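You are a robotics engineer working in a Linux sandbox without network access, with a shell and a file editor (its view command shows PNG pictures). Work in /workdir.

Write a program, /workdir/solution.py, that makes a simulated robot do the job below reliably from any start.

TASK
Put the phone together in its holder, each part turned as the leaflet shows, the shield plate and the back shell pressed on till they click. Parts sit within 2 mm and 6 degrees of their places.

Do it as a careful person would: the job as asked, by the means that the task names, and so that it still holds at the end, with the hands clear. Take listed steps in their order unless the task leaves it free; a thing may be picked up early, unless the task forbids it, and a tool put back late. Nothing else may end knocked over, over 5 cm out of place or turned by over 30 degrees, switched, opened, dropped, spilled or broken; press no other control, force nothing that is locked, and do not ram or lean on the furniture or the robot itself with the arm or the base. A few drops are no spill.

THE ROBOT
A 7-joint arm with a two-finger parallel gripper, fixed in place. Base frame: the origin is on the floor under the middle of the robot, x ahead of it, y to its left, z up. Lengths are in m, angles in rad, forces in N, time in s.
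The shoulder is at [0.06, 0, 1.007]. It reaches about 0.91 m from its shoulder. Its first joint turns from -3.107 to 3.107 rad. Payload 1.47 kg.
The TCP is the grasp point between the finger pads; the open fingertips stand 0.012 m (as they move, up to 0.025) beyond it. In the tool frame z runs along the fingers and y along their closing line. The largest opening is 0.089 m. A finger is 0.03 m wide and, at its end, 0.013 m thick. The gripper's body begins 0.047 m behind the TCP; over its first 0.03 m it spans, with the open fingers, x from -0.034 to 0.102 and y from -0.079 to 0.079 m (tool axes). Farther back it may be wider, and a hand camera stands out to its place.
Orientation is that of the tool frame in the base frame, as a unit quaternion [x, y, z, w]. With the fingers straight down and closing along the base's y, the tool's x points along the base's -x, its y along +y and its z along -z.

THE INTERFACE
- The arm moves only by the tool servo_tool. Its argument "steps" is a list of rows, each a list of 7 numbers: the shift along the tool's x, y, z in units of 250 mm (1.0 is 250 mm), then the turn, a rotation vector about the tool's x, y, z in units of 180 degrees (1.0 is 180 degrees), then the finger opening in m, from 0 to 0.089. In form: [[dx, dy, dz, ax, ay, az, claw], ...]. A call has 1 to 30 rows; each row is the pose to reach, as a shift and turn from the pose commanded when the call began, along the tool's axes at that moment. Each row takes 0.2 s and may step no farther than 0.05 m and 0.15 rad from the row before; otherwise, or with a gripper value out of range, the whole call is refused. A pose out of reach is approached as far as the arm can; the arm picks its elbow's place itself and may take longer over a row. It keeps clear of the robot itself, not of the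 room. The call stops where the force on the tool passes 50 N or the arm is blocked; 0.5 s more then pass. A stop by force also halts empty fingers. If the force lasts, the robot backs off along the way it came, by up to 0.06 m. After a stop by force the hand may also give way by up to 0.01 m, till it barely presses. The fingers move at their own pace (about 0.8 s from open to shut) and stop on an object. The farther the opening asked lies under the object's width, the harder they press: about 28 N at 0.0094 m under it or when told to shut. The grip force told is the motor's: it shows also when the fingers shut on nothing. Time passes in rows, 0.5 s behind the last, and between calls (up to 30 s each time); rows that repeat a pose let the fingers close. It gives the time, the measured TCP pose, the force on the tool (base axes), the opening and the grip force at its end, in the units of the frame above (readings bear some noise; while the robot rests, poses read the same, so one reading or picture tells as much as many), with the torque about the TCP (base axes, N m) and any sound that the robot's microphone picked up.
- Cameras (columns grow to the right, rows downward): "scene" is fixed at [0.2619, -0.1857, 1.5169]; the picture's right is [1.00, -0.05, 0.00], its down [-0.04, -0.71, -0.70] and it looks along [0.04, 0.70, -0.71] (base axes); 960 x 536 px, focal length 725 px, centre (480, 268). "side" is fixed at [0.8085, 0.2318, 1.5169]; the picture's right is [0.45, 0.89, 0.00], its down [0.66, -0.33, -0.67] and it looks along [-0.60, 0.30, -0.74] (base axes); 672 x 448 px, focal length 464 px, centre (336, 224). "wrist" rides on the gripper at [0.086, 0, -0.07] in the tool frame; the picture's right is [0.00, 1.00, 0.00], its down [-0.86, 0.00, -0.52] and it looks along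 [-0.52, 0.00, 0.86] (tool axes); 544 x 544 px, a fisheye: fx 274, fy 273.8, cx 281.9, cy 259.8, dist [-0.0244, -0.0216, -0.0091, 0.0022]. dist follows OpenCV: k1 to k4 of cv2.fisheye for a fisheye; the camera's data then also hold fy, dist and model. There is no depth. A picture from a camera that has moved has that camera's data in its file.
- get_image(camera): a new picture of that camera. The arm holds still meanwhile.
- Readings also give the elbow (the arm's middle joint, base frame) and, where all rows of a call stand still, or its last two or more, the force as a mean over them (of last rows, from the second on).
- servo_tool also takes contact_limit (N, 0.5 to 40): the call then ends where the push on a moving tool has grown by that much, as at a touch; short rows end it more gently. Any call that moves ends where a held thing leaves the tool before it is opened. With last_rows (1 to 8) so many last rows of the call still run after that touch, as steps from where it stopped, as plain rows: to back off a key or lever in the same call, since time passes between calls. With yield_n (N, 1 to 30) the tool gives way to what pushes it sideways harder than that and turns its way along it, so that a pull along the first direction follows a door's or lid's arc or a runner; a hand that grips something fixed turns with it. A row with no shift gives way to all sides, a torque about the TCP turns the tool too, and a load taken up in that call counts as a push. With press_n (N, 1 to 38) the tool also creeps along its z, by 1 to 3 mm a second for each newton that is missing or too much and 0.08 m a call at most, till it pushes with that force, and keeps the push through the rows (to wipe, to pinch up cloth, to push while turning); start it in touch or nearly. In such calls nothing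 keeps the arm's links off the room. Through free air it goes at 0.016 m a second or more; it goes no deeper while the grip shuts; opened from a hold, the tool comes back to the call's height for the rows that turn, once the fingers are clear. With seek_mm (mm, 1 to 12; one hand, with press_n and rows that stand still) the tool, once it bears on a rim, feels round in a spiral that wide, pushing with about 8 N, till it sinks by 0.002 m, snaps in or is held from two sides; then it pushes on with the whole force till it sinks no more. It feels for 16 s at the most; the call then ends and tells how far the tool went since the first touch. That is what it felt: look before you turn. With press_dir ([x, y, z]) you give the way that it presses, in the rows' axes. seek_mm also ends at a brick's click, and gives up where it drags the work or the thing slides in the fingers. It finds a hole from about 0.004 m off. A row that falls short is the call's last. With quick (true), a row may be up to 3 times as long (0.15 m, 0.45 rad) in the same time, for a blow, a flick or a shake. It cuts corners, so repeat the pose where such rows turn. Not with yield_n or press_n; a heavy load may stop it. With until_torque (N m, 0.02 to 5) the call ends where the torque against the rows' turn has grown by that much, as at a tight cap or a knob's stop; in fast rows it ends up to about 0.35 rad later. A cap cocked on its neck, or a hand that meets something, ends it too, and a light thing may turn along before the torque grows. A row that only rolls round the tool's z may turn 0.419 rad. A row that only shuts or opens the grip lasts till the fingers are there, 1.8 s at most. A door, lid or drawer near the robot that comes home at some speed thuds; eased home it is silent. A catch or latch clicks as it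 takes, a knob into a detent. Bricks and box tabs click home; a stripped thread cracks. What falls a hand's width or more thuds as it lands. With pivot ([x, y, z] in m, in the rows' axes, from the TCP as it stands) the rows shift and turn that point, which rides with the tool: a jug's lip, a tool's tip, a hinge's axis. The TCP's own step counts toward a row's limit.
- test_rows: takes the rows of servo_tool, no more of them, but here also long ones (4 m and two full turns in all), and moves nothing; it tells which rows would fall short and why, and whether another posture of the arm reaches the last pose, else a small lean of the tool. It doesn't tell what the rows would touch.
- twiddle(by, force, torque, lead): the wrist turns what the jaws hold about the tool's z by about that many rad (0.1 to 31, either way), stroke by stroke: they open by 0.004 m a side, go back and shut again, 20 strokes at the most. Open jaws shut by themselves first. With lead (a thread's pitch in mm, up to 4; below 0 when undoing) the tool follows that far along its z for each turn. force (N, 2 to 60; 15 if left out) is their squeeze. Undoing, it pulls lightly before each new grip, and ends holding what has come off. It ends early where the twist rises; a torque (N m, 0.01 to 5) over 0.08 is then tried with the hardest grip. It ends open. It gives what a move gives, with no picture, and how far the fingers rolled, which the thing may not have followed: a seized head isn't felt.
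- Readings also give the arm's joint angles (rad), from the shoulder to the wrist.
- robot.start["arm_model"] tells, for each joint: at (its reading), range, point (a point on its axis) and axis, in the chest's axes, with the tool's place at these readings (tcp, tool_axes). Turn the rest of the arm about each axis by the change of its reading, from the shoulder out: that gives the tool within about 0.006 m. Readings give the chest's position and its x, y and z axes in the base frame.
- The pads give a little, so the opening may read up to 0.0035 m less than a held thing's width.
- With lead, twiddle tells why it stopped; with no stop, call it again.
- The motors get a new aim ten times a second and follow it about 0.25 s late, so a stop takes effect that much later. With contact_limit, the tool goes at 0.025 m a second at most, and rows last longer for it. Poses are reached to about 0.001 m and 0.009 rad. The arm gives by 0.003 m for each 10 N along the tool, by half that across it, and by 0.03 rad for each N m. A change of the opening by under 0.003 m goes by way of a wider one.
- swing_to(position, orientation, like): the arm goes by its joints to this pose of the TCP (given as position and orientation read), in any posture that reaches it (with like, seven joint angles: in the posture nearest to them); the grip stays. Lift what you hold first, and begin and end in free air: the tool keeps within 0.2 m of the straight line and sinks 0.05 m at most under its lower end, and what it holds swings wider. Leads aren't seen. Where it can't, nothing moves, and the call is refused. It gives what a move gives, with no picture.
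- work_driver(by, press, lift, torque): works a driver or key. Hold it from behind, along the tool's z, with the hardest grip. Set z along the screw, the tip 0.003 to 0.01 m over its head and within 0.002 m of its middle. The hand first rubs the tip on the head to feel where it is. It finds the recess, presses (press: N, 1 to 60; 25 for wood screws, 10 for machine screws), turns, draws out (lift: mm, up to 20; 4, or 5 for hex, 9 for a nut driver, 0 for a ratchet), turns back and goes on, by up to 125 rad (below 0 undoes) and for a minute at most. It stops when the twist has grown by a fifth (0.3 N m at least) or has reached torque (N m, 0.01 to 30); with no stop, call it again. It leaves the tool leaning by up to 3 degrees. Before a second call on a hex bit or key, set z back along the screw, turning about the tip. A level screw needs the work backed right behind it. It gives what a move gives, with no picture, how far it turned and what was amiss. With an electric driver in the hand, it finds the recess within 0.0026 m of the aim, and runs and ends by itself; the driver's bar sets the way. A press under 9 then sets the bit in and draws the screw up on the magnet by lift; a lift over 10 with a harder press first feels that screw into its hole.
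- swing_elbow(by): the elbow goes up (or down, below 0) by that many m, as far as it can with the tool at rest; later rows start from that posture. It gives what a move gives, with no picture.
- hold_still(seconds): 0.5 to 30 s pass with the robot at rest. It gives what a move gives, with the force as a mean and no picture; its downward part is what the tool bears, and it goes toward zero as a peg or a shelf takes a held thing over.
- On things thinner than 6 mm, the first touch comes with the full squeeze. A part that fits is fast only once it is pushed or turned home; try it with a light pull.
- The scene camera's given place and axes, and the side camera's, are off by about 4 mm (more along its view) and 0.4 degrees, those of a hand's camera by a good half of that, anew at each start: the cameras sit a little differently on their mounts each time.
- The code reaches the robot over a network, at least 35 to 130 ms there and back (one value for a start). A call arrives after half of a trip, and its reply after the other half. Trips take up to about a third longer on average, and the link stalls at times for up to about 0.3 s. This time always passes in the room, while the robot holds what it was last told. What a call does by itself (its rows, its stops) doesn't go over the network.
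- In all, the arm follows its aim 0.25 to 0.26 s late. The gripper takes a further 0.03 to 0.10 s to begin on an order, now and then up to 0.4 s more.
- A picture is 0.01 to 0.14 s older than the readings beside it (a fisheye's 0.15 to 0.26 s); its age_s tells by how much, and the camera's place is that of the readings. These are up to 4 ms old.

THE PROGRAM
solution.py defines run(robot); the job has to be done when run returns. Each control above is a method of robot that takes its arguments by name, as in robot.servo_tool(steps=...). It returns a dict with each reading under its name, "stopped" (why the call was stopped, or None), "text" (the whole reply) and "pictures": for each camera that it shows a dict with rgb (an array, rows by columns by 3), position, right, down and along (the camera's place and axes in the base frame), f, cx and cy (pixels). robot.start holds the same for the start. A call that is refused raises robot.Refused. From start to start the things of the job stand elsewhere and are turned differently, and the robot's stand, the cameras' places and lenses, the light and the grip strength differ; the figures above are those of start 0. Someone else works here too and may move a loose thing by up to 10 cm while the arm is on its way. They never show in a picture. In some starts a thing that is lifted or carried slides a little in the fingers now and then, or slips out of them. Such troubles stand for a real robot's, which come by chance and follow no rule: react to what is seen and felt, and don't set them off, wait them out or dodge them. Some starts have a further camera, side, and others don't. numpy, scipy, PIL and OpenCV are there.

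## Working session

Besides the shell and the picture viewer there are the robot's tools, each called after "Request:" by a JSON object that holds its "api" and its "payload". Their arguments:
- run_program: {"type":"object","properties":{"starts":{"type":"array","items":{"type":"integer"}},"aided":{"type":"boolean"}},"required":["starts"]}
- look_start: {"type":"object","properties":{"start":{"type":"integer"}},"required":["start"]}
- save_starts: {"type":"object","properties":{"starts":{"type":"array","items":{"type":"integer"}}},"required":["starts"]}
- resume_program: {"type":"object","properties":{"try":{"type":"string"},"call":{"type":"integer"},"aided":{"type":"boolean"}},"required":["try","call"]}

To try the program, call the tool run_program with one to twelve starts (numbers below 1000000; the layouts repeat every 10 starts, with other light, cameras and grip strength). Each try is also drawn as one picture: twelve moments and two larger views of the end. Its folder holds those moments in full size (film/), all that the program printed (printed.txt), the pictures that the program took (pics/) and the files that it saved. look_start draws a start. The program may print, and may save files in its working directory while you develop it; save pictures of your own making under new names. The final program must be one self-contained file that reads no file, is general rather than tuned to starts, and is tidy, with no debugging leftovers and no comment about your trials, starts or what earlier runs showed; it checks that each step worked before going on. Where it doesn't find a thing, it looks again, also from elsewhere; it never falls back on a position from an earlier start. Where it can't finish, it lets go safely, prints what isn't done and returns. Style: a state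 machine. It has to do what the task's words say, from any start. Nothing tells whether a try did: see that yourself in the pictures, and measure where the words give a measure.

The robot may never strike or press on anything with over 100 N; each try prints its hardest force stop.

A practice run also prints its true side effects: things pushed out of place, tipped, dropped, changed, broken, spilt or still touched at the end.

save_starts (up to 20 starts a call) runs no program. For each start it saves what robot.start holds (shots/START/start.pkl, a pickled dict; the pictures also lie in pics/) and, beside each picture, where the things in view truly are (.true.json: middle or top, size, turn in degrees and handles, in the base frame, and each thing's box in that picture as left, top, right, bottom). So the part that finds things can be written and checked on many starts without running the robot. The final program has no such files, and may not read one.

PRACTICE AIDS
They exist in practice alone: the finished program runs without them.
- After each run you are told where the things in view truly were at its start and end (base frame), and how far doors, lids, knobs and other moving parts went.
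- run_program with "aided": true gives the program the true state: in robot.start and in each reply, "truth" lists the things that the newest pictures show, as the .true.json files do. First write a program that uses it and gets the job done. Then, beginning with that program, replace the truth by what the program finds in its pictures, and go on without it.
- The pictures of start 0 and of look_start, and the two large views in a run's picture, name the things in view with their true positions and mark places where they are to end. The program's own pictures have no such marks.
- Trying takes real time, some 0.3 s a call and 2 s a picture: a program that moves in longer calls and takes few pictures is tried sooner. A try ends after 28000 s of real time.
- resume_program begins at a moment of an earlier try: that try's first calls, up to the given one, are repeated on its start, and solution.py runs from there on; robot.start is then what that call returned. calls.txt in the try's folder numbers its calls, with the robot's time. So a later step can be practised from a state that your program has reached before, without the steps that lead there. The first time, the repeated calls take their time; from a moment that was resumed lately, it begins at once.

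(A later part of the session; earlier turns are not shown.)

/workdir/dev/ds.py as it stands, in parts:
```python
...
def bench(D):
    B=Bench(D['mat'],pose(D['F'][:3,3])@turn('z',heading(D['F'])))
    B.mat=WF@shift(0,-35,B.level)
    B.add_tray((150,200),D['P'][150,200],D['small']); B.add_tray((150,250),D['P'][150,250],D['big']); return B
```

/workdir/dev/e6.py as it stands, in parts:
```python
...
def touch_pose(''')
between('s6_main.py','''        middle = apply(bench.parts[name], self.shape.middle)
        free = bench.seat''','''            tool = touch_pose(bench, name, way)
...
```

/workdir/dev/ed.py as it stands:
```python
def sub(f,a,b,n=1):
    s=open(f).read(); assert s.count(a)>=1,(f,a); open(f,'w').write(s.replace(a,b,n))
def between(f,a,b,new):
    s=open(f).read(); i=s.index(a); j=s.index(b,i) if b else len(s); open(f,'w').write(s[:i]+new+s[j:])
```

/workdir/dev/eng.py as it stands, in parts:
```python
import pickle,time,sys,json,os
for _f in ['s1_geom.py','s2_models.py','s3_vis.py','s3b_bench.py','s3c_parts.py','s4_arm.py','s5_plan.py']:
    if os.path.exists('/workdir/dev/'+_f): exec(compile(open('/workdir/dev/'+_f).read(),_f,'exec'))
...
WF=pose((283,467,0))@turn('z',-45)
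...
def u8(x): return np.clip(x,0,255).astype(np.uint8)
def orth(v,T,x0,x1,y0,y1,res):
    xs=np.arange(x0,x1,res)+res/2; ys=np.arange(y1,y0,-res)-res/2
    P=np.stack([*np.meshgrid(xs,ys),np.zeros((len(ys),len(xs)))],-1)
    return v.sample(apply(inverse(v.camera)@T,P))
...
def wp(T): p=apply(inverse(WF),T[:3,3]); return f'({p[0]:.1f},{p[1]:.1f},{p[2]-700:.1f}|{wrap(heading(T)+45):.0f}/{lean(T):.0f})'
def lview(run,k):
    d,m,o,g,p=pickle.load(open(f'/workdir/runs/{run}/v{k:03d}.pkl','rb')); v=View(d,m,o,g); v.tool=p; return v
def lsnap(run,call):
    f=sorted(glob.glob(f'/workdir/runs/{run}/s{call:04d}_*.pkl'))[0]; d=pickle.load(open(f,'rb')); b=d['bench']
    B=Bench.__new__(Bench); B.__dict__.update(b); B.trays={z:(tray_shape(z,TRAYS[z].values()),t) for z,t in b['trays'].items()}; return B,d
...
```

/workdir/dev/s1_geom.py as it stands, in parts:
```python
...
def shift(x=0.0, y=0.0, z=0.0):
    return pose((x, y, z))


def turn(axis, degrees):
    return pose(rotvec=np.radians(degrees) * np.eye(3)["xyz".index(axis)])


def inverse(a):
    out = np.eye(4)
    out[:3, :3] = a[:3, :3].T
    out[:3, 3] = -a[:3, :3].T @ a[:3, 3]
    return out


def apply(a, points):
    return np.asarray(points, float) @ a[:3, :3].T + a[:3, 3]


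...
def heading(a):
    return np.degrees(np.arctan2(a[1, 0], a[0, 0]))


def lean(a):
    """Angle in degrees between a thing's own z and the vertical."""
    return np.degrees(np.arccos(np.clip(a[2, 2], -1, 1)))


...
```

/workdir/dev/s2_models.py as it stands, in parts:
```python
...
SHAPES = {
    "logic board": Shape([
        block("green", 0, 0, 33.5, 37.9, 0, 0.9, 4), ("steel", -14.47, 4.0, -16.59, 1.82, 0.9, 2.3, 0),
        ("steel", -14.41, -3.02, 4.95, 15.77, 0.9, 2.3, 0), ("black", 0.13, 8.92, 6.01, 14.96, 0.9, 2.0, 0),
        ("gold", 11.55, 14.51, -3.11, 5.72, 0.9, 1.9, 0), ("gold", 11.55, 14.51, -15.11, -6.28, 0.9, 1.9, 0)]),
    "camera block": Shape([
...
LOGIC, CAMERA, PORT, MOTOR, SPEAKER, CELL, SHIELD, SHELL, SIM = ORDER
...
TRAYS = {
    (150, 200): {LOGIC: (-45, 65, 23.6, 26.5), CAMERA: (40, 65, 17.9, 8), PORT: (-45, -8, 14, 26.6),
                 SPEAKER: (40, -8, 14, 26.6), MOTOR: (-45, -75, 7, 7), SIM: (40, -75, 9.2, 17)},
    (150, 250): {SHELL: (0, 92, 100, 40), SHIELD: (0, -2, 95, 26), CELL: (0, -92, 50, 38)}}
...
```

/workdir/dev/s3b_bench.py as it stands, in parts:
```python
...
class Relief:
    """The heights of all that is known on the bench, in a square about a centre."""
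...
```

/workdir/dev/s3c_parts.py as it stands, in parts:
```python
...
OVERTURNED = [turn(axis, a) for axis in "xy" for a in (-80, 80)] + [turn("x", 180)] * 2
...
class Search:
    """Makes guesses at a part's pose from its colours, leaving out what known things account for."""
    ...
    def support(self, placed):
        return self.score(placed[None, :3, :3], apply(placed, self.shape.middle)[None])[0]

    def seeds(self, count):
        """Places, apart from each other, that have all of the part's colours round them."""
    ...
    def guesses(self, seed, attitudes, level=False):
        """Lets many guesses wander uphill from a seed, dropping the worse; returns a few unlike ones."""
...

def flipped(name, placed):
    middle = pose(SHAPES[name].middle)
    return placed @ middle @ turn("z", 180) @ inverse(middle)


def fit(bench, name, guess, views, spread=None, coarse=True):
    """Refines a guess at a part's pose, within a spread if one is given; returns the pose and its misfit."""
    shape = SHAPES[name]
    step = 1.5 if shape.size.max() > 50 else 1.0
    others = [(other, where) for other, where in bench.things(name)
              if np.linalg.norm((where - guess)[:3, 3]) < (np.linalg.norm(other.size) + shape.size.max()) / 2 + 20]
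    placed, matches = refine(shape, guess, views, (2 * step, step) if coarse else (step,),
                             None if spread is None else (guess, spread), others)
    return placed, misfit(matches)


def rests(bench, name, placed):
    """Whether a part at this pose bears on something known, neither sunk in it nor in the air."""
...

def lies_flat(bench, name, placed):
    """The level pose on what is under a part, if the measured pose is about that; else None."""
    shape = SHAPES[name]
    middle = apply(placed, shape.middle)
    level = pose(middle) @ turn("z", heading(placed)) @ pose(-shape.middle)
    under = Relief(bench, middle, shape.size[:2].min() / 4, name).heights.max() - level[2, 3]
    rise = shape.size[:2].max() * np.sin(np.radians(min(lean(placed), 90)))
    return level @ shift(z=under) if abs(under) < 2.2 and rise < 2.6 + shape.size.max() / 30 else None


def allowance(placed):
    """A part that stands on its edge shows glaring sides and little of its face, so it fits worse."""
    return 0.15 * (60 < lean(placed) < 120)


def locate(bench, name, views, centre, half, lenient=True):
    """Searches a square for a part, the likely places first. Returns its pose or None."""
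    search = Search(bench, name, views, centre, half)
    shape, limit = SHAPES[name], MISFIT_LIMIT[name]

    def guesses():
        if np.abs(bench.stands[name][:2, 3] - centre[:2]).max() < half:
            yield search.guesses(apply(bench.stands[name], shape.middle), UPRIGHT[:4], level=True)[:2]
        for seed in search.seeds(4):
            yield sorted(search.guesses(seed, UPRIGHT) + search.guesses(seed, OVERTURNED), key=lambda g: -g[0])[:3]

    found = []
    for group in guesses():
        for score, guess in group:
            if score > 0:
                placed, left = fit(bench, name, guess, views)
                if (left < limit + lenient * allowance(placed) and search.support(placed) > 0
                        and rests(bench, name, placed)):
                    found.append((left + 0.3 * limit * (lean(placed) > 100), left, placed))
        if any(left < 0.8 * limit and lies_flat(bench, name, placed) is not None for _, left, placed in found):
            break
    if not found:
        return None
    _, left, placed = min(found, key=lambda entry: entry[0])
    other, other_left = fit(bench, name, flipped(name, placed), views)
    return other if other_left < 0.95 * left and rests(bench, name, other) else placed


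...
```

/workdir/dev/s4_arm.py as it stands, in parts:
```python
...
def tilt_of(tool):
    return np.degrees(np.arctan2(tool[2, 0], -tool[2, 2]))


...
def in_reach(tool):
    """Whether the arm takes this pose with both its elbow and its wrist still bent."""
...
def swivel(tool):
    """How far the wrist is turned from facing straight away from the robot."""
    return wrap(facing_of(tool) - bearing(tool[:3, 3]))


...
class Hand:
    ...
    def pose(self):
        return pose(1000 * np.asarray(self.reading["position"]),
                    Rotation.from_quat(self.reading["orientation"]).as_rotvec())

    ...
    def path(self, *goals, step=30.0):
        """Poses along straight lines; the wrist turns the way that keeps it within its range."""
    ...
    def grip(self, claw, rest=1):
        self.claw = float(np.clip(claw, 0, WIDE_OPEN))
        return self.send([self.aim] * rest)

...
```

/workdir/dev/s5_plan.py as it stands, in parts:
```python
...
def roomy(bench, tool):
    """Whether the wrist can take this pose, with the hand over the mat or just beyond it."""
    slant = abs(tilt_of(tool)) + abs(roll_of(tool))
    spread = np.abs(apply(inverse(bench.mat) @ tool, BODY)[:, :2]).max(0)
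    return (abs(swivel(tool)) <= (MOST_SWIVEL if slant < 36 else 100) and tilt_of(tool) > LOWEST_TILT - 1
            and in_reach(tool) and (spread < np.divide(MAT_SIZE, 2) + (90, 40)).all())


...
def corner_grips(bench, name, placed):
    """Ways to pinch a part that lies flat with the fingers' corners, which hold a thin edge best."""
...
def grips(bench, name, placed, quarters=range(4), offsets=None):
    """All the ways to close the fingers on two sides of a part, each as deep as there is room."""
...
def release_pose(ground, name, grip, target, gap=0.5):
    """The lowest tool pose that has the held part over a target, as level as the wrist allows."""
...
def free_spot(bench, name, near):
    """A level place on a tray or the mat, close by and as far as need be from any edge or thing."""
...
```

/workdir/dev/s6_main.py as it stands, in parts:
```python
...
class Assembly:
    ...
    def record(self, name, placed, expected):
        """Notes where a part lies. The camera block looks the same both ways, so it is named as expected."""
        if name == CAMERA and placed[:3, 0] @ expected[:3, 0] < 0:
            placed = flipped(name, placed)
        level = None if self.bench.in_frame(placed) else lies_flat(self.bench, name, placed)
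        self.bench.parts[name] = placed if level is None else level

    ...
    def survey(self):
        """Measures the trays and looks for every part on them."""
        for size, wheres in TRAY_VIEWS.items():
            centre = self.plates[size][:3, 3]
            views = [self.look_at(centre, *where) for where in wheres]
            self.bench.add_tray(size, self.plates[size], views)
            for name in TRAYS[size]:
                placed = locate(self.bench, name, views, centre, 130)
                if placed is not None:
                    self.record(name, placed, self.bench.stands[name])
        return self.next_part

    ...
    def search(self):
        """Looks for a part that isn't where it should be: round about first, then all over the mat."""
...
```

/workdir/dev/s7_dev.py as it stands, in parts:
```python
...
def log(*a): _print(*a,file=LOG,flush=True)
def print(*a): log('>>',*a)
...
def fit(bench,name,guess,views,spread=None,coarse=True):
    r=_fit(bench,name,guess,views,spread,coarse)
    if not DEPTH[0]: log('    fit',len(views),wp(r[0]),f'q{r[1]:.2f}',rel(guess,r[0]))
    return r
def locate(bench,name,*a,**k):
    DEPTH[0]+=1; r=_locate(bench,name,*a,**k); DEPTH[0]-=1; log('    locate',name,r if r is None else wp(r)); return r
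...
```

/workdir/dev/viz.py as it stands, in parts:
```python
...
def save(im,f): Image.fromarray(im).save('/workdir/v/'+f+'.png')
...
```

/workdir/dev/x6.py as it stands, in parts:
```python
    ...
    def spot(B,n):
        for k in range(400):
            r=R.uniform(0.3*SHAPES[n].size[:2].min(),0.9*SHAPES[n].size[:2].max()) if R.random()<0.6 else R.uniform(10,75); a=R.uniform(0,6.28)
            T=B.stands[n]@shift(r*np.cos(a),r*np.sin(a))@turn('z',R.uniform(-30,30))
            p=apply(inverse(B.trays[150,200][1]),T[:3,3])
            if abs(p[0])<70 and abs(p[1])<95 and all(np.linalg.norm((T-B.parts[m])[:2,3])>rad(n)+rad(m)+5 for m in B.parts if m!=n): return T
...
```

```bash
cd /workdir/dev; cat > t_slide.py <<'E'
import glob,re,numpy as np,sys
for f in sorted(sum([glob.glob(f'/workdir/runs/{r}_*/log.txt') for r in sys.argv[1:]],[])):
    L=open(f).read().split('\n'); z=[]; lost=0; shallow=0
    for i,l in enumerate(L):
        if l.startswith(('lay_in','insert')) :
            m=re.match(r'\s+fit 1 .*\[(.*?)\]',L[i+1]) 
            z.append(f'{float(m[1].split()[2]):.0f}' if m else 'X')
        if l.startswith('set_down'): shallow+=1
        if l.startswith('lost'): lost+=1
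    print(f.split('/')[3],' '.join(z).replace('-0','0'),'| set_downs',shallow,'lost',lost)
E
python t_slide.py 029 03[0-9] 04[0-7] 2>&1 | cut -c1-100; ls /workdir/runs | grep -c 047; ls /workdir/runs | grep 047
```

```text
029_start100 0 0 0 0 0 X 0 -5 0 0 | set_downs 6 lost 1
029_start42 0 0 0 -1 0 0 1 -1 0 | set_downs 3 lost 0
030_start42  | set_downs 0 lost 0
031_start42  | set_downs 0 lost 0
032_start42  | set_downs 0 lost 0
033_start42  | set_downs 0 lost 0
034_start100  | set_downs 0 lost 0
035_start100 1 | set_downs 0 lost 0
035_start103 0 | set_downs 0 lost 0
035_start104 0 | set_downs 0 lost 0
035_start42 0 | set_downs 0 lost 0
036_start100 0 0 0 0 | set_downs 0 lost 0
036_start101 0 0 0 | set_downs 0 lost 0
036_start103 0 0 0 | set_downs 0 lost 0
036_start104 0 0 -1 | set_downs 0 lost 0
036_start105 0 1 0 | set_downs 0 lost 0
036_start106 0 0 0 | set_downs 0 lost 0
037_start110 0 -1 0 0 0 0 1 0 0 | set_downs 6 lost 0
037_start111 -1 0 0 0 0 0 0 0 0 | set_downs 3 lost 0
037_start113 -1 0 0 | set_downs 2 lost 0
037_start114 0 0 1 -1 0 0 0 1 0 | set_downs 5 lost 0
037_start115  | set_downs 1 lost 0
037_start117 0 0 -1 -1 0 1 0 0 0 | set_downs 3 lost 0
037_start118 0 0 -1 0 0 0 1 0 1 | set_downs 10 lost 7
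037_start119  | set_downs 1 lost 0
037_start2 0 0 0 0 0 -2 0 0 0 | set_downs 3 lost 0
037_start6 0 0 0 1 1 0 -3 0 1 | set_downs 3 lost 0
038_start119  | set_downs 0 lost 0
039_start1  | set_downs 1 lost 0
040_start1  | set_downs 1 lost 0
041_start1  | set_downs 1 lost 0
041_start3  | set_downs 1 lost 0
041_start7  | set_downs 1 lost 0
042_start120 0 0 0 0 -1 0 0 0 0 | set_downs 6 lost 0
042_start121 0 0 0 0 0 0 0 0 0 | set_downs 3 lost 0
042_start122 0 0 0 0 0 0 1 0 1 | set_downs 3 lost 0
042_start123 0 0 -1 0 1 0 0 0 0 | set_downs 4 lost 0
042_start124 0 0 0 0 0 -1 0 0 | set_downs 5 lost 1
042_start125 0 0 0 0 0 0 0 0 0 | set_downs 4 lost 0
042_start126 0 0 0 -1 | set_downs 1 lost 0
042_start127 -1 -1 0 0 1 0 1 0 1 | set_downs 3 lost 0
042_start128 0 0 -1 -1 0 0 0 0 0 | set_downs 3 lost 0
042_start129 0 0 0 1 0 0 0 0 1 | set_downs 5 lost 1
043_start131 X 0 X 0 X 0 X -1 X 0 X 0 X 0 X 0 X 1 | set_downs 10 lost 10
043_start132 X 0 X -1 X 0 X 0 X 0 X 0 X 0 X 0 X 0 | set_downs 15 lost 11
043_start135 X 0 X 0 X X 0 X -2 X 0 X 0 X 0 X 0 | set_downs 13 lost 11
043_start137 X 0 X 0 X 0 X X 1 X 0 X X 0 0 0 0 1 0 X | set_downs 7 lost 9
044_start1  | set_downs 1 lost 0
044_start3  | set_downs 1 lost 0
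044_start4  | set_downs 1 lost 0
044_start5  | set_downs 1 lost 0
044_start7  | set_downs 1 lost 0
045_start140 0 0 0 0 0 0 0 0 0 | set_downs 6 lost 0
045_start141 0 0 0 0 0 0 1 0 0 | set_downs 3 lost 0
045_start142 0 0 0 0 -1 0 0 0 0 | set_downs 3 lost 0
045_start143 0 0 0 0 0 0 0 0 0 | set_downs 4 lost 0
045_start144 0 0 0 0 0 0 0 0 0 | set_downs 5 lost 0
045_start145 0 0 -1 0 0 0 -2 0 0 | set_downs 4 lost 0
045_start146 0 0 0 0 0 0 0 0 0 | set_downs 3 lost 0
045_start147 0 0 0 0 0 0 0 0 0 | set_downs 3 lost 0
045_start148 0 -2 0 -1 0 0 0 -1 0 | set_downs 3 lost 0
045_start149 0 1 1 0 0 0 0 0 -2 | set_downs 4 lost 0
046_start150 0 0 0 0 0 0 | set_downs 12 lost 0
046_start151 0 0 0 0 0 0 | set_downs 10 lost 0
046_start153 0 0 0 0 0 0 | set_downs 13 lost 0
046_start155 0 0 0 0 1 0 | set_downs 15 lost 0
046_start157 0 0 -1 0 0 0 | set_downs 18 lost 3
046_start158 0 0 -1 1 0 0 | set_downs 11 lost 0
047_start151  | set_downs 14 lost 0
047_start153  | set_downs 7 lost 0
047_start156  | set_downs 15 lost 2
3
047_start151
047_start153
047_start156
```

```bash
cd /workdir/runs; for r in 047_start156 042_start124 042_start129; do echo == $r; grep -B8 -A4 "^lost" $r/log.txt | grep -v settle | cut -c1-175; done; grep -c RES 047_start153/log.txt; tail -3 047_start153/log.txt | cut -c1-200
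```

```text
== 047_start156
pick coin motor call 132 pic 32 t258
    plan f90 t0 r-0 a0 d3.5 o7 > (-250.4,-100.4,53.5|0/0)
    fit 1 (-102.3,62.6,42.0|61/0) q0.43 [ 0.24  0.75  0.   -0.    0.    0.41]
    push True (-102.0,62.2,67.3|91/180) 742.2 [ 0.8 -0.4  4.4]
    grip 4.9 -> 10.4 22.5N tip 742.2 [ 0.6 -0.7  4.5]
set_down coin motor call 148 pic 33 t278
    STOP stopped in row 12: the held thing left the tool; the commanded pose is now the measured one (-249.3,-98.2,87.4|90/180) [0.  0.6 0.5] [ 1.39  0.59  0.25  1.79 -0.19  0
lost coin motor call 150 pic 33 t282
>> The coin motor slipped out of the fingers.
inspect coin motor call 151 pic 33 t284
    fit 2 (-251.5,-101.4,49.2|-13/26) q1.15 [ -2.23  -3.12  -4.24 -11.56  23.15 -10.21]
    locate coin motor None
--
    fit 2 (-93.2,-75.1,41.5|0/2) q0.14 [-0.05 -0.03 -0.44 -2.08 -0.54 -0.13]
pick camera block call 1393 pic 233 t2186
    plan f-180 t0 r-0 a0 d5.2 o7 > (-165.6,-33.0,53.5|0/0)
    fit 1 (-93.5,-75.3,42.0|0/0) q0.26 [-0.32 -0.33  0.01 -0.   -0.05  0.22]
    grip 6.3 -> 11.5 18.9N tip 742.1 [-0.2 -0.6  0.5]
set_down camera block call 1405 pic 234 t2203
    STOP stopped in row 1: the held thing left the tool; the commanded pose is now the measured one (-94.7,-74.6,85.5|-180/180) [-1.1 -1.   0.4] [ 1.93  0.43 -0.58  2.14  0.38
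lost camera block call 1407 pic 234 t2205
>> The camera block slipped out of the fingers.
inspect camera block call 1408 pic 234 t2206
    fit 2 (-93.4,-74.7,41.2|1/5) q0.19 [ 1.34 -0.06 -0.75 -4.61 -0.95  0.52]
pick camera block call 1415 pic 236 t2218
== 042_start124
    fit 2 (-212.9,-73.2,44.8|-4/2) q0.18 [-0.51 -0.13  0.4  -2.21  0.67 -0.13]
pick sim carrier call 550 pic 96 t887
    plan f86 t-20 r-0 a15 d2.4 o7 > (-164.0,-100.9,53.4|0/0)
    fit 1 (-213.0,-73.9,44.4|-4/0) q0.33 [-0.01 -0.7   0.02 -0.13  0.   -0.25]
    push True (-213.1,-79.1,73.6|86/160) 748.7 [-1.2 -2.4  6.4]
    grip 13.7 -> 14.8 3.1N tip 748.6 [ 0.2 -0.2  5.5]
set_down sim carrier call 567 pic 97 t910
lost sim carrier call 569 pic 97 t914
>> The sim carrier slipped out of the fingers.
inspect sim carrier call 570 pic 97 t914
    fit 2 (-162.2,-105.6,52.3|0/1) q0.89 [ 1.07 -2.64 -1.08  0.53  0.33  0.65]
Traceback (most recent call last):
== 042_start129
pick sim carrier call 570 pic 95 t872
    plan f-159 t20 r-0 a-15 d2.4 o7 > (-165.0,-100.3,53.6|0/0)
    fit 1 (-212.1,-89.8,44.6|21/0) q0.19 [ 0.13 -0.32  0.   -0.    0.    0.6 ]
    push True (-217.8,-91.4,73.4|-159/160) 749.0 [-1.4  1.   4.5]
    grip 24.0 -> 26.1 4.6N tip 748.9 [-0.4 -3.   7.5]
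set_down sim carrier call 588 pic 96 t899
    STOP stopped in row 2: the held thing left the tool; the commanded pose is now the measured one (-216.9,-91.1,88.3|-159/160) [0.7 0.9 0.8] [ 0.53  0.84  1.02  1.97 -0.59  
lost sim carrier call 589 pic 96 t900
>> The sim carrier slipped out of the fingers.
inspect sim carrier call 590 pic 96 t901
    fit 2 (-213.7,-91.3,44.9|21/2) q0.16 [-2.42 -1.31  0.24 -2.1   0.21  0.12]
pick sim carrier call 597 pic 98 t913
7
search camera block call 1278 pic 297 t2456
    locate camera block None
search camera block call 1287 pic 301 t2483
```

```bash
cd /workdir/runs; grep -v settle 047_start153/log.txt | cut -c1-175 | awk '/RES/{c++} c>=6' | head -70; grep -c search 047_start153/log.txt; ls 047_start153 | grep -v pkl
```

```text
RES coin motor 0 pre [-0.16  0.06] held [-0.67  0.12] [-0.67  0.05 17.32] land [-0.43  0.01] jump [-0.   0.  -0.1] [9.6, 15.299999999999999]
inspect coin motor call 854 pic 145 t1397
    fit 2 (-158.3,8.8,44.2|103/2) q0.33 [ 0.15 -0.19  0.18  1.6   0.22 -7.56]
pick coin motor call 861 pic 147 t1409
    plan f90 t0 r-0 a0 d3.5 o7 > (-250.3,-100.5,53.0|0/0)
    fit 1 (-158.3,9.0,44.0|104/0) q0.19 [ 0.16 -0.03  0.    0.    0.    0.91]
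    push True (-158.0,8.1,70.3|90/180) 745.2 [-1.1 -2.8  5.8]
    grip 4.9 -> 10.4 16.8N tip 745.3 [-0.4 -1.   4.5]
set_down coin motor call 877 pic 148 t1428
    grip 15.4 -> 15.6 0.1N tip 754.6 [ 0.1 -0.2 -0.4]
inspect coin motor call 883 pic 148 t1437
    fit 2 (-251.0,-101.3,53.2|46/7) q0.23 [-0.72 -0.89  0.18 -2.38  7.14 45.52]
    fit 4 (-250.9,-101.1,54.0|43/5) q0.33 [ 0.02  0.16  1.04 -0.52  4.96 -3.07]
pick coin motor call 907 pic 154 t1481
    plan f90 t0 r-0 a0 d11.2 o8 > (51.9,19.2,71.3|0/0)
    fit 1 (-250.4,-101.2,53.0|44/0) q0.21 [ 0.16 -0.44 -0.    0.   -0.    1.67]
    grip 1.9 -> 10.1 18.8N tip 745.1 [-0.6 -0.2  1.9]
    fit 1 (-249.6,-100.9,53.0|0/0) q0.16 [-0.25  0.06  0.    0.02  0.    0.  ]
    fit 1 (-157.4,7.1,57.5|90/2) q0.20 [ 0.1  -0.01  0.12  2.14  0.6   0.  ]
    grip 8.1 -> 10.1 18.2N tip 746.5 [ 0.1 -0.2  0.5]
    grip 11.3 -> 11.2 0.0N tip 746.5 [-0.2  0.2 -0.9]
    grip 15.9 -> 16.1 0.0N tip 746.4 [ 0.  -0.1  0.4]
    fit 4 (-158.6,8.4,44.1|96/5) q0.42 [-0.05  0.45  0.08  3.43  3.59  5.74]
RES coin motor 1 pre [-0.41 -1.48] held [-0.35 -0.25] [-0.37 -0.16 16.99] land [-0.04 -0.08] jump [ 0.07  0.07 -0.2 ] [10.1, 10.1, 18.2, 11.2]
inspect camera block call 964 pic 161 t1563
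    fit 2 (-164.4,39.0,46.3|-4/19) q1.18 [ 1.05 -0.68 -6.71 11.01 15.56 -5.11]
    locate camera block None
search camera block call 971 pic 163 t1576
    locate camera block None
search camera block call 982 pic 167 t1604
    locate camera block None
search camera block call 991 pic 171 t1630
    locate camera block None
search camera block call 1000 pic 175 t1658
    locate camera block None
search camera block call 1009 pic 179 t1685
    locate camera block None
search camera block call 1018 pic 183 t1710
    locate camera block None
search camera block call 1027 pic 187 t1735
    locate camera block None
search camera block call 1036 pic 191 t1760
    locate camera block None
search camera block call 1045 pic 195 t1786
    locate camera block None
search camera block call 1054 pic 199 t1814
    locate camera block None
search camera block call 1063 pic 203 t1838
    locate camera block None
search camera block call 1072 pic 207 t1864
    locate camera block None
search camera block call 1081 pic 211 t1890
    locate camera block None
search camera block call 1090 pic 215 t1916
    locate camera block None
search camera block call 1099 pic 219 t1942
    locate camera block None
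search camera block call 1108 pic 223 t1968
    locate camera block None
search camera block call 1117 pic 227 t1995
    locate camera block None
search camera block call 1126 pic 231 t2019
    locate camera block None
search camera block call 1135 pic 235 t2044
    locate camera block None
search camera block call 1144 pic 239 t2069
    locate camera block None
search camera block call 1153 pic 243 t2098
    locate camera block None
search camera block call 1162 pic 247 t2123
35
log.txt
pics
printed.txt
solution.py
```

```bash
cd /workdir/dev; export OMP_NUM_THREADS=1; cat > t_c.py <<'E'
from eng import *
run='047_start153'
B,d=lsnap(run,971)
c=np.array([185,601,750.])
print(wp(pose(c)),wp(B.stands[CAMERA]),wp(B.frame))
ims=[]
for k in (161,162,163,164,165,166,167,168):
    v=lview(run,k); rgb,_=orth(v,pose(c)@turn('z',-45),-30,30,-30,30,0.2); ims.append(u8(rgb*1.2))
Image.fromarray(np.vstack([np.hstack(ims[:4]),np.hstack(ims[4:])])).save('/workdir/v/cam.png')
vs=[lview(run,k) for k in (163,164,165,166)]
T=pose([185,601,B.level+2.5])@turn('z',-49)
for V in (vs,[lview(run,k) for k in (161,162)]):
    P,q=fit(B,CAMERA,T,V); S=Search(B,CAMERA,V,c,125); print(wp(P),q,rests(B,CAMERA,P),S.support(P),[wp(pose(s)) for s in S.seeds(6)])
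E
python t_c.py
```

```text
(-164.0,25.5,50.0|45/0) (-165.4,39.7,53.0|0/0) (-0.2,-0.3,68.0|0/0)
(-174.4,32.1,42.6|31/29) 0.7272354957099783 False 0.04061717561674661 ['(-175.4,-99.0,49.2|45/0)', '(-246.1,14.1,49.2|45/0)', '(-261.6,-38.2,49.2|45/0)', '(-176.8,26.9,49.2|45/0)', '(-173.9,-26.9,49.2|45/0)', '(-229.1,5.7,49.2|45/0)']
(-163.7,23.1,42.4|2/17) 1.772838707559776 False -1.126320454761451 ['(-176.8,-26.9,49.2|45/0)', '(-179.6,38.2,49.2|45/0)', '(-75.0,-18.4,50.7|45/0)', '(-73.5,19.8,50.7|45/0)', '(-253.1,-12.7,49.2|45/0)', '(-35.4,18.4,75.1|45/0)']
```

View /workdir/v/cam.png

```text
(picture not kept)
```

```bash
cd /workdir/dev; cat s3_vis.py
```

```text
# ---------------------------------------------------------------------------- pictures

def blur(image, sigma):
    return cv2.GaussianBlur(image, (0, 0), sigma).reshape(image.shape)


def hues(rgb):
    """Log brightness, and log red and log blue against green."""
    logs = np.log(np.maximum(rgb, 0) + 20.0)
    return np.stack([logs.mean(-1), logs[..., 0] - logs[..., 1], logs[..., 2] - logs[..., 1]], -1)


class View:
    """A picture and the pose of its camera. The hand camera's mount error is kept in `mount`."""

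    def __init__(self, picture, mount=None, opening=None, gain=1.0):
        self.data = picture
        self.rgb = np.asarray(picture["rgb"], np.float32) * np.float32(gain)
        axes = np.column_stack([picture[k] for k in ("right", "down", "along")])
        self.told = pose(1000 * np.asarray(picture["position"]), Rotation.from_matrix(axes).as_rotvec())
        self.mount = np.eye(4) if mount is None else mount
        self.clear = np.ones(self.rgb.shape[:2], np.float32)
        if opening is not None:
            self._mask_hand(opening)

    @property
    def camera(self):
        return self.told @ self.mount

    def pixels(self, points):
        """Where points, given in the camera's axes, lie in the picture."""
        data = self.data
        x, y, z = np.moveaxis(points, -1, 0)
        if data.get("model") == "fisheye":
            radius = np.hypot(x, y) + 1e-9
            angle = np.minimum(np.arctan2(radius, z), 1.4)
            scale = angle * np.polyval([*data["dist"][::-1], 1.0], angle ** 2) / radius
        else:
            scale = 1 / np.maximum(z, 1e-3)
        return np.stack([data["cx"] + data["f"] * scale * x,
                         data["cy"] + data.get("fy", data["f"]) * scale * y], -1).astype(np.float32)

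    def sample(self, points, smooth=0.0):
        """Colours at a grid of points in the camera's axes, and whether they can be seen."""
        where = self.pixels(points)
        rgb = blur(self.rgb, smooth) if smooth > 0.3 else self.rgb
        return (cv2.remap(rgb, where, None, cv2.INTER_CUBIC, borderMode=cv2.BORDER_REPLICATE),
                (cv2.remap(self.clear, where, None, cv2.INTER_LINEAR) > 0.99) & (points[..., 2] > 0))

    def _mask_hand(self, opening):
        rows, columns = np.indices(self.clear.shape)
        rows, columns = (rows - self.data["cy"]) / self.data["f"], (columns - self.data["cx"]) / self.data["f"]
        self.clear[(np.hypot(rows, columns) > LENS_CIRCLE) | (rows > PALM_EDGE)] = 0
        from_tool = inverse(HAND_CAMERA @ self.mount)
        for low, high in hand_silhouette(opening):
            grid = np.array(np.meshgrid(*np.linspace(low, high, 5).T)).reshape(3, -1).T
            hull = cv2.convexHull(self.pixels(apply(from_tool, grid)))
            cv2.fillConvexPoly(self.clear, np.round(hull).astype(np.int32), 0)


class Window:
    """A piece of a view as a pinhole camera aimed at a thing would see it."""

    FINE = 3

    def __init__(self, view, shape, placed, margin, step=1.0):
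        seen = inverse(view.camera) @ placed
        corners = apply(seen, shape.corners)
        z = unit(sum(map(unit, corners)))
        y = unit(np.cross(z, seen[:3, 0] + 0.09 * seen[:3, 1]))
        self.view, self.aim = view, np.eye(4)
        self.aim[:3, :3] = np.column_stack([np.cross(y, z), y, z])
        self.focal = view.data["f"] / step
        corners = corners @ self.aim[:3, :3]
        flat = self.focal * np.clip(corners[:, :2] / np.maximum(corners[:, 2:], 5.0), -1.3, 1.3)
        self.pitch = max(corners[:, 2].mean(), 5.0) / self.focal
        border = margin / self.pitch + 3
        self.centre = np.ceil(border - flat.min(0))
        self.size = np.ceil(flat.max(0) + border + self.centre).astype(int)
        x, y = np.meshgrid(*[(np.arange(n) - c) / self.focal for n, c in zip(self.size, self.centre)])
        self.rays = np.stack([x, y, np.ones_like(x)], -1).astype(np.float32)
        self.rgb, self.clear = view.sample(self.rays @ self.aim[:3, :3].T, 0.45 * (step - 1))

    @property
    def camera(self):
        return self.view.camera @ self.aim

    def draw(self, shape, placed, fine=FINE):
        return rasterise(shape, inverse(self.camera) @ placed, self.focal * fine,
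                         (self.centre + 0.5) * fine - 0.5, self.size * fine)

    def hide(self, shape, placed, others):
        """Leaves out the pixels where other things stand in front of the shape."""
        own = cv2.dilate(self.draw(shape, placed, 1)[1], np.ones((5, 5), np.uint8))
        for other, where in others:
            near = self.draw(other, where, 1)[1]
            front = (own > 0) & (near > own * 1.004)
            self.clear &= cv2.dilate(front.astype(np.uint8), np.ones((3, 3), np.uint8)) == 0


class Match:
    """How a shape at a pose compares with a window; each face's colour is taken from the picture."""

    def __init__(self, window, shape, placed):
        width, height = window.size
        fine, count = window.FINE, len(shape.patches) + 1
        patch, near = window.draw(shape, placed)
        seen = np.flatnonzero(np.bincount(patch.ravel(), minlength=count) + (np.arange(count) == 0))
        number = np.zeros(count, np.int64)
        number[seen] = np.arange(len(seen))
        cell = np.arange(width * height).reshape(height, width).repeat(fine, 0).repeat(fine, 1)
        cover = np.bincount((cell * len(seen) + number[patch]).ravel(), minlength=width * height * len(seen))
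        cover = blur(cover.reshape(height, width, -1).astype(np.float32) / fine ** 2, 0.9)
        image = blur(window.rgb, 0.55)
        clear = cv2.erode(window.clear.astype(np.uint8), np.ones((3, 3), np.uint8)) > 0

        behind = (clear & (cover[..., 0] > 0.97)).astype(np.float32)[..., None]
        backdrop = ((blur(image * behind, 2.0) + 1e-4 * image) / (blur(behind, 2.0) + 1e-4))
        own = clear & (cover[..., 0] < 0.9)
        shares = cover[own][:, 1:]
        rest = (image - backdrop * cover[..., :1])[own]
        usual = np.array([COLOURS.get(shape.patches[k - 1][0], COLOURS["black"])[0] for k in seen[1:]], float)
        usual = usual.reshape(-1, 3)
        colours = np.linalg.solve(shares.T @ shares + 0.3 * np.eye(len(usual)), shares.T @ rest + 0.3 * usual)
        colours = np.clip(colours, 0, 290).astype(np.float32)
        area = shares.sum(0) * [shape.patches[k - 1][1] == "top" for k in seen[1:]] + 1e-6
        found, wanted = (hues(c) - np.average(hues(c), 0, area) for c in (colours, usual))
        self.pattern = (area @ (found * wanted).sum(1) + 0.3) / (area @ (wanted ** 2).sum(1) + 0.3)
        drawn = cover[..., 1:] @ colours + backdrop * cover[..., :1]

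        near = cv2.dilate(near, np.ones((fine, fine), np.uint8))[fine // 2::fine, fine // 2::fine]
        near = cv2.dilate(np.ascontiguousarray(near), np.ones((5, 5), np.uint8))
        used = clear & (near > 0)
        mask = used.astype(np.float32)[..., None]
        norm = blur(mask, 2.5) + 1e-4

        def detail(values):
            return (values - blur(values * mask, 2.5) / norm) * mask

        slopes = []
        for order in ((1, 0), (0, 1)):
            moving = cv2.Sobel(drawn, -1, *order, ksize=1) - cv2.Sobel(backdrop, -1, *order, ksize=1) * cover[..., :1]
            slopes.append(detail(moving / 2)[used])
        error, total = detail(image - drawn), detail(image)
        weight = 1 / (1 + blur((error ** 2).sum(-1), 1.0)[used] / 500)
        point = window.rays[used] / near[used, None]
        x, y, _ = window.rays[used].T
        one, zero = np.ones_like(x), np.zeros_like(x)
        flows = [np.column_stack(d) * (window.focal * near[used, None]) for d in ((one, zero, -x), (zero, one, -y))]
        flows = [np.hstack([f, np.cross(point, f)]) for f in flows]
        jacobian = -sum(s[:, :, None] * f[:, None, :] for s, f in zip(slopes, flows)).reshape(-1, 6)
        jacobian = jacobian @ adjoint(inverse(window.camera) @ placed)
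        weighted = jacobian.T * np.repeat(weight, 3) / 2000
        self.information = weighted @ jacobian
        self.gradient = weighted @ error[used].ravel()
        self.detail, self.unexplained = (np.sqrt((v[used] ** 2).sum(-1) + 25).astype(float) - 5 for v in (total, error))
        self.detail, self.unexplained = (v.sum() * window.pitch ** 2 for v in (self.detail, self.unexplained))
        self.visible = own.sum() / max((cover[..., 0] < 0.9).sum(), 1)
        self.drawn, self.error, self.weight, self.used = drawn, error, weight, used


def refine(shape, placed, views, steps=(2.5, 1.0), prior=None, others=(), rounds=8):
    """Moves a pose till the shape matches the views; returns it with the last matches.

    `prior` is a pose and the spread (mm, rad; in its own axes) that is allowed around it.
    """
    matches = []
    for step in steps:
        windows = [Window(view, shape, placed, 2.0 * step + 1, step) for view in views]
        for window in windows:
            if others:
                window.hide(shape, placed, others)
        for _ in range(rounds):
            matches = [Match(window, shape, placed) for window in windows]
            damping = np.diag([0.3] * 3 + [30.0] * 3)
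            information = sum(m.information for m in matches) + damping
            gradient = sum(m.gradient for m in matches)
            if prior is not None:
                stiffness = 1 / np.square(prior[1])
                information = information + np.diag(stiffness)
                gradient = gradient + stiffness * twist(inverse(placed) @ prior[0])
            change = 1.3 * np.linalg.solve(information, gradient)
            travel = np.abs(apply(pose(change[:3], change[3:]), shape.corners) - shape.corners).max()
            change *= min(1.0, 1.2 * step / max(travel, 1e-6))
            placed = placed @ pose(change[:3], change[3:])
            if travel < 0.04 * step ** 2:
                break
    return placed, matches


def misfit(matches):
    """The share of the pictures' detail that the drawn shape leaves unexplained; the worst may be glare."""
    shares = sorted((m.unexplained + 1) / (m.detail + 1e-3) + max(0.0, 0.5 - m.pattern) + (m.visible < 0.15)
                    for m in matches)
    return float(np.mean(shares[:max(1, len(shares) - 1)]))


def calibrate(shape, placed, views, steps=(7.0, 4.0, 2.0, 1.0), rounds=6):
    """Finds a level thing's pose and the hand camera's mount error from views all round it."""
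    mount = views[0].mount
    for step in steps:
        windows = [Window(view, shape, placed, 2.0 * step + 2, step) for view in views]
        for _ in range(rounds):
            stiffness = 1 / np.square([50, 50, 50, 1e-4, 1e-4, 1, 3, 3, 3, 0.006, 0.006, 0.006])
            information = np.diag(stiffness)
            gradient = -stiffness * np.concatenate([np.zeros(6), twist(mount)])
            matches = [Match(window, shape, placed) for window in windows]
            for view, match in zip(views, matches):
                chain = np.hstack([np.eye(6), -adjoint(inverse(placed) @ view.camera)])
                information += chain.T @ match.information @ chain
                gradient += chain.T @ match.gradient
            change = 1.2 * np.linalg.solve(information, gradient)
            placed, mount = placed @ pose(change[:3], change[3:6]), mount @ pose(change[6:9], change[9:])
            for view in views:
                view.mount = mount
            if np.abs(change[[0, 1, 2, 6, 7, 8]]).max() < 0.03 * step:
                break
    return placed, mount, matches
```

```bash
cd /workdir/dev; export OMP_NUM_THREADS=1
cat > t_c.py <<'E'
from eng import *
run='047_start153'
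B,d=lsnap(run,971)
c=apply(WF,[-177,29,750.]); sh=SHAPES[CAMERA]
for ks in ((163,164,165,166),(161,162),(167,168,169,170)):
    V=[lview(run,k) for k in ks]; S=Search(B,CAMERA,V,c,125)
    for a in (90,-90):
        T=pose(c)@turn('z',-45)@turn('x',a)@pose(-sh.middle)
        t=time.time(); P,q=fit(B,CAMERA,T,V); print(a,wp(P@pose(sh.middle)),round(q,2),rests(B,CAMERA,P),round(S.support(P),2),round(time.time()-t,2))
    for sc,g in S.guesses(c,OVERTURNED): print('   g',round(sc,2),wp(g@pose(sh.middle)))
# survey miss
for run in ('047_start153','045_start143','046_start153'):
    f=sorted(glob.glob(f'/workdir/runs/{run}/s*_next_part.pkl')+glob.glob(f'/workdir/runs/{run}/s*_inspect.pkl'))[0]; B,d=lsnap(run,int(os.path.basename(f)[1:5]))
    V=[lview(run,k) for k in range(10,14)]; cen=B.trays[150,200][1][:3,3]
    B.parts={LOGIC:B.parts[LOGIC]}
    T=pose([185,601,B.level+2.5])@turn('z',-49); S=Search(B,CAMERA,V,cen,130)
    P,q=fit(B,CAMERA,T,V); print(run,wp(P),round(q,2),rests(B,CAMERA,P),round(S.support(P),2),[wp(pose(s))[:14] for s in S.seeds(8)],locate(B,CAMERA,V,cen,130) is not None)
E
python t_c.py
```

```text
90 (-177.2,31.6,48.4|2/91) 0.73 True 0.46 0.24
-90 (-177.2,32.4,48.5|2/87) 0.29 True 0.18 0.25
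   g 0.47 (-178.6,30.9,49.1|-179/93)
   g 0.46 (-179.9,32.0,47.1|-1/80)
   g 0.28 (-180.0,30.8,48.5|-21/58)
90 (-177.6,29.6,54.8|2/91) 0.58 False 0.31 0.23
-90 (-176.7,28.4,49.3|0/87) 0.59 True -0.16 0.3
   g 0.91 (-183.2,34.7,48.2|23/44)
   g 0.64 (-181.5,36.9,51.9|29/54)
   g 0.58 (-184.6,32.2,48.8|-0/76)
90 (-177.0,32.0,47.6|2/89) 0.78 False 0.42 0.23
-90 (-177.0,32.6,47.8|2/91) 0.37 True 0.18 0.3
   g 0.47 (-178.6,31.6,46.9|1/74)
   g 0.45 (-179.6,29.2,50.8|177/87)
   g 0.41 (-179.9,29.5,49.2|168/59)
047_start153 (-164.7,25.7,43.9|-4/1) 0.15 True 0.81 ['(-181.3,-49.4,', '(-164.3,-57.9,', '(-177.1,-31.1,', '(-175.6,-97.5,', '(-172.8,26.9,4', '(-236.5,-82.0,', '(-252.0,21.3,4', '(-73.8,18.4,50'] False
045_start143 (-164.7,25.6,44.7|-4/1) 0.15 True 1.18 ['(-182.1,-48.2,', '(-177.8,-29.8,', '(-163.7,-58.1,', '(-175.0,-94.9,', '(-172.2,26.7,4', '(-237.2,-80.8,', '(-251.4,21.1,4', '(-153.8,22.5,4'] False
046_start153 (-164.6,25.8,43.9|-4/1) 0.16 True 0.8 ['(-181.3,-49.4,', '(-164.3,-57.9,', '(-177.0,-31.0,', '(-175.6,-97.5,', '(-172.8,26.9,4', '(-236.4,-82.0,', '(-252.0,21.3,4', '(-73.8,18.4,50'] False
```

```bash
cd /workdir/dev; export OMP_NUM_THREADS=1; mkdir -p bak045; cp s*.py bak045/; cat ed.py; sed -n 1,75p s1_geom.py; cat t_plan.py | head -20
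```

```text
def sub(f,a,b,n=1):
    s=open(f).read(); assert s.count(a)>=1,(f,a); open(f,'w').write(s.replace(a,b,n))
def between(f,a,b,new):
    s=open(f).read(); i=s.index(a); j=s.index(b,i) if b else len(s); open(f,'w').write(s[:i]+new+s[j:])
"""Put the phone together in its holder, in the order of the leaflet.

Lengths are in mm and poses are 4 x 4 matrices in the base frame, unless a name says otherwise.
"""
import collections
import dataclasses
import functools
import itertools
import re

import cv2
import numpy as np
from scipy.spatial.transform import Rotation

UP = np.array([0.0, 0.0, 1.0])


# ---------------------------------------------------------------------------- poses

def pose(position=(0, 0, 0), rotvec=(0, 0, 0)):
    out = np.eye(4)
    out[:3, :3] = cv2.Rodrigues(np.asarray(rotvec, float))[0]
    out[:3, 3] = position
    return out


def shift(x=0.0, y=0.0, z=0.0):
    return pose((x, y, z))


def turn(axis, degrees):
    return pose(rotvec=np.radians(degrees) * np.eye(3)["xyz".index(axis)])


def inverse(a):
    out = np.eye(4)
    out[:3, :3] = a[:3, :3].T
    out[:3, 3] = -a[:3, :3].T @ a[:3, 3]
    return out


def apply(a, points):
    return np.asarray(points, float) @ a[:3, :3].T + a[:3, 3]


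def twist(a):
    """Shift and rotation vector of a pose."""
    return np.concatenate([a[:3, 3], Rotation.from_matrix(a[:3, :3]).as_rotvec()])


def unit(v):
    return np.asarray(v, float) / max(np.linalg.norm(v), 1e-9)


def heading(a):
    return np.degrees(np.arctan2(a[1, 0], a[0, 0]))


def lean(a):
    """Angle in degrees between a thing's own z and the vertical."""
    return np.degrees(np.arccos(np.clip(a[2, 2], -1, 1)))


def wrap(degrees):
    return (degrees + 180) % 360 - 180


def adjoint(a):
    """Carries a twist from a's own axes into the axes that a is given in."""
    out = np.zeros((6, 6))
    out[:3, :3] = out[3:, 3:] = a[:3, :3]
    out[:3, 3:] = np.cross(a[:3, 3], a[:3, :3].T).T
    return out


from eng import *
def show(B,name,failed=()):
    t=time.time(); g=plan_grip(B,name,failed)
    print(name,wp(B.parts[name]),g and f'f{wrap(facing_of(g.tool)+45):.0f} t{tilt_of(g.tool):.0f} r{roll_of(g.tool):.0f} a{apply(g.held,SHAPES[name].middle)[0]:.0f} w{g.width:.0f} d{g.depth:.1f} o{g.opening-g.width:.0f} c{g.cost:.1f}> {wp(g.target)}',f'{time.time()-t:.1f}s'); return g
if __name__=='__main__':
  for s in (110,111,2,113,114,115,6,117,118,119):
    run=f'037_start{s}'; f=sorted(glob.glob(f'/workdir/runs/{run}/s*_next_part.pkl'))[0]; B,d=lsnap(run,int(f.split('/s0')[-1][:3])); print(s)
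    for name in ORDER:
        if name in B.parts:
            if B.parts[name][2,3]<753 or lean(B.parts[name])>1: show(B,name)
            B.parts[name]=B.seat(name)
```

```bash
cd /workdir/dev; export OMP_NUM_THREADS=1; cat > e1.py <<'E'
from ed import *
sub('s1_geom.py','''def wrap(degrees):''','''def is_level(a):
    """Whether a thing lies level, on its back or on its face."""
    return abs(lean(a) - 90) > 89


def wrap(degrees):''')
between('s3c_parts.py','def flipped(name, placed):','def fit(','''def half_turned(name, placed, axis="z"):
    middle = pose(SHAPES[name].middle)
    return placed @ middle @ turn(axis, 180) @ inverse(middle)


def bottom(name, placed):
    return apply(placed, SHAPES[name].corners)[:, 2].min()


''')
sub('s3c_parts.py','flipped(name, placed), views','half_turned(name, placed), views')
sub('s6_main.py','flipped(name, placed)','half_turned(name, placed)')
between('s3c_parts.py','def lies_flat(','def allowance','''def lies_flat(bench, name, placed):
    """The level pose on what is under a part, if the measured pose is about that; else None."""
    shape, overturned = SHAPES[name], lean(placed) > 90
    middle = apply(placed, shape.middle)
    level = pose(middle) @ turn("z", heading(placed)) @ turn("x", 180 * overturned) @ pose(-shape.middle)
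    under = (Relief(bench, middle, shape.size[:2].min() / 4, name).heights.max()
             - (bottom(name, level) if overturned else level[2, 3]))
    rise = shape.size[:2].max() * np.hypot(*placed[:2, 2])
    return shift(z=under) @ level if abs(under) < 2.2 and rise < 2.6 + shape.size.max() / 30 else None


''')
between('s3c_parts.py','    found = []\n','    if not found:','''    def matches(guess):
        placed, left = fit(bench, name, guess, views)
        good = left < limit + lenient * allowance(placed) and search.support(placed) > 0 and rests(bench, name, placed)
        return [(left + 0.3 * limit * (lean(placed) > 100), left, placed)] if good else []

    found, tried = [], []
    for group in guesses():
        for score, guess in group:
            if score > 0:
                found += matches(guess)
                tried.append(guess)
        if any(rank < 0.8 * limit and lies_flat(bench, name, placed) is not None for rank, _, placed in found):
            break
    if all(rank > 0.8 * limit for rank, _, _ in found):
        found += [match for guess in tried for match in matches(half_turned(name, guess, "x"))]
''')
sub('s6_main.py','''            for name in TRAYS[size]:
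                placed = locate(self.bench, name, views, centre, 130)
                if placed is not None:
                    self.record(name, placed, self.bench.stands[name])
''','''            for name in 2 * list(TRAYS[size]):
                placed = None if name in self.bench.parts else locate(self.bench, name, views, centre, 130)
                if placed is not None:
                    self.record(name, placed, self.bench.stands[name])
''')
E
python e1.py; cat > t_c.py <<'E'
from eng import *
run='047_start153'
B,d=lsnap(run,971)
c=apply(WF,[-165,39,750.]); sh=SHAPES[CAMERA]
for ks in ((163,164,165,166),(161,162),(167,168,169,170),(171,172,173,174),(175,176,177,178)):
    V=[lview(run,k) for k in ks]; t=time.time(); P=locate(B,CAMERA,V,c,125 if len(ks)>2 else 45); print(ks,P is not None and wp(P@pose(sh.middle)),time.time()-t)
E
python t_c.py
cat > t_n.py <<'E'
from t_plan import *
for run,call,n in (('046_start157',690,MOTOR),('046_start157',471,MOTOR),('043_start137',1664,SIM),('043_start137',986,SHIELD)):
    B,d=lsnap(run,call); P=B.parts[n]; L=lies_flat(B,n,P); B.parts[n]=P if L is None else L
    ways=[*grips(B,n,B.parts[n]),*corner_grips(B,n,B.parts[n])]; spot=free_spot(B,n,P[:3,3])
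    print(run,n,wp(P),L is not None and wp(L),len(ways),wp(spot),sorted({round(tilt_of(w.tool)) for w in ways}))
    if ways:
        w=min(ways,key=lambda w:(round(tilt_of(w.tool)),w.cost)); G=Relief(B,spot[:3,3],150,n)
        for a in range(0,360,40):
            t=release_pose(G,n,w,spot@turn('z',a)); lg=t@w.held
            print('   ',a,f'sw{swivel(t):.0f} t{tilt_of(t):.0f} lean{lean(lg):.0f} drop{bottom(n,lg)-spot[2,3]:.0f}',in_reach(t),roomy(B,t))
E
python t_n.py
```

```text
(163, 164, 165, 166) (-177.2,32.4,48.5|-178/88) 15.351577997207642
(161, 162) False 9.739824533462524
(167, 168, 169, 170) (-177.0,32.7,47.7|-178/91) 13.822597980499268
(171, 172, 173, 174) (-177.3,32.5,48.7|-179/87) 14.891288757324219
(175, 176, 177, 178) False 14.37830138206482
046_start157 coin motor (74.9,72.9,44.8|-97/176) (75.0,72.9,45.7|-97/180) 138 (74.9,72.9,42.2|-0/0) [-30, 0, 30]
    0 sw-103 t70 lean80 drop45 True False
    40 sw-62 t70 lean80 drop51 True True
    80 sw-21 t70 lean80 drop47 False False
    120 sw21 t70 lean80 drop51 False False
    160 sw63 t70 lean80 drop32 True True
    200 sw103 t70 lean80 drop32 True False
    240 sw142 t70 lean80 drop20 False False
    280 sw-180 t70 lean80 drop20 False False
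    320 sw-142 t70 lean80 drop20 False False
046_start157 coin motor (-239.8,-99.9,48.7|86/164) (-239.3,-99.9,48.2|86/180) 26 (-218.6,-92.9,44.7|-0/0) [-30, 0, 30]
    0 sw-137 t70 lean80 drop24 False False
    40 sw-97 t70 lean80 drop24 True True
    80 sw-57 t70 lean80 drop23 False False
    120 sw-15 t70 lean80 drop23 False False
    160 sw27 t70 lean80 drop23 False False
    200 sw68 t70 lean80 drop29 True True
    240 sw108 t70 lean80 drop29 True False
    280 sw147 t70 lean80 drop23 False False
    320 sw-175 t70 lean80 drop28 False False
043_start137 sim carrier (-88.5,-123.5,43.0|1/178) (-88.5,-123.5,43.6|1/180) 230 (-88.5,-123.5,41.6|0/0) [-30, 0, 30]
    0 sw-128 t70 lean80 drop25 True False
    40 sw-89 t70 lean80 drop17 True True
    80 sw-48 t70 lean80 drop17 False False
    120 sw-6 t70 lean80 drop17 False False
    160 sw37 t70 lean80 drop17 False False
    200 sw78 t70 lean80 drop51 True True
    240 sw118 t70 lean80 drop18 True False
    280 sw156 t70 lean80 drop51 False False
    320 sw-166 t70 lean80 drop25 False False
043_start137 shield plate (205.3,-44.2,54.0|-1/20) False 0 (162.9,-78.1,44.1|0/0) []
```

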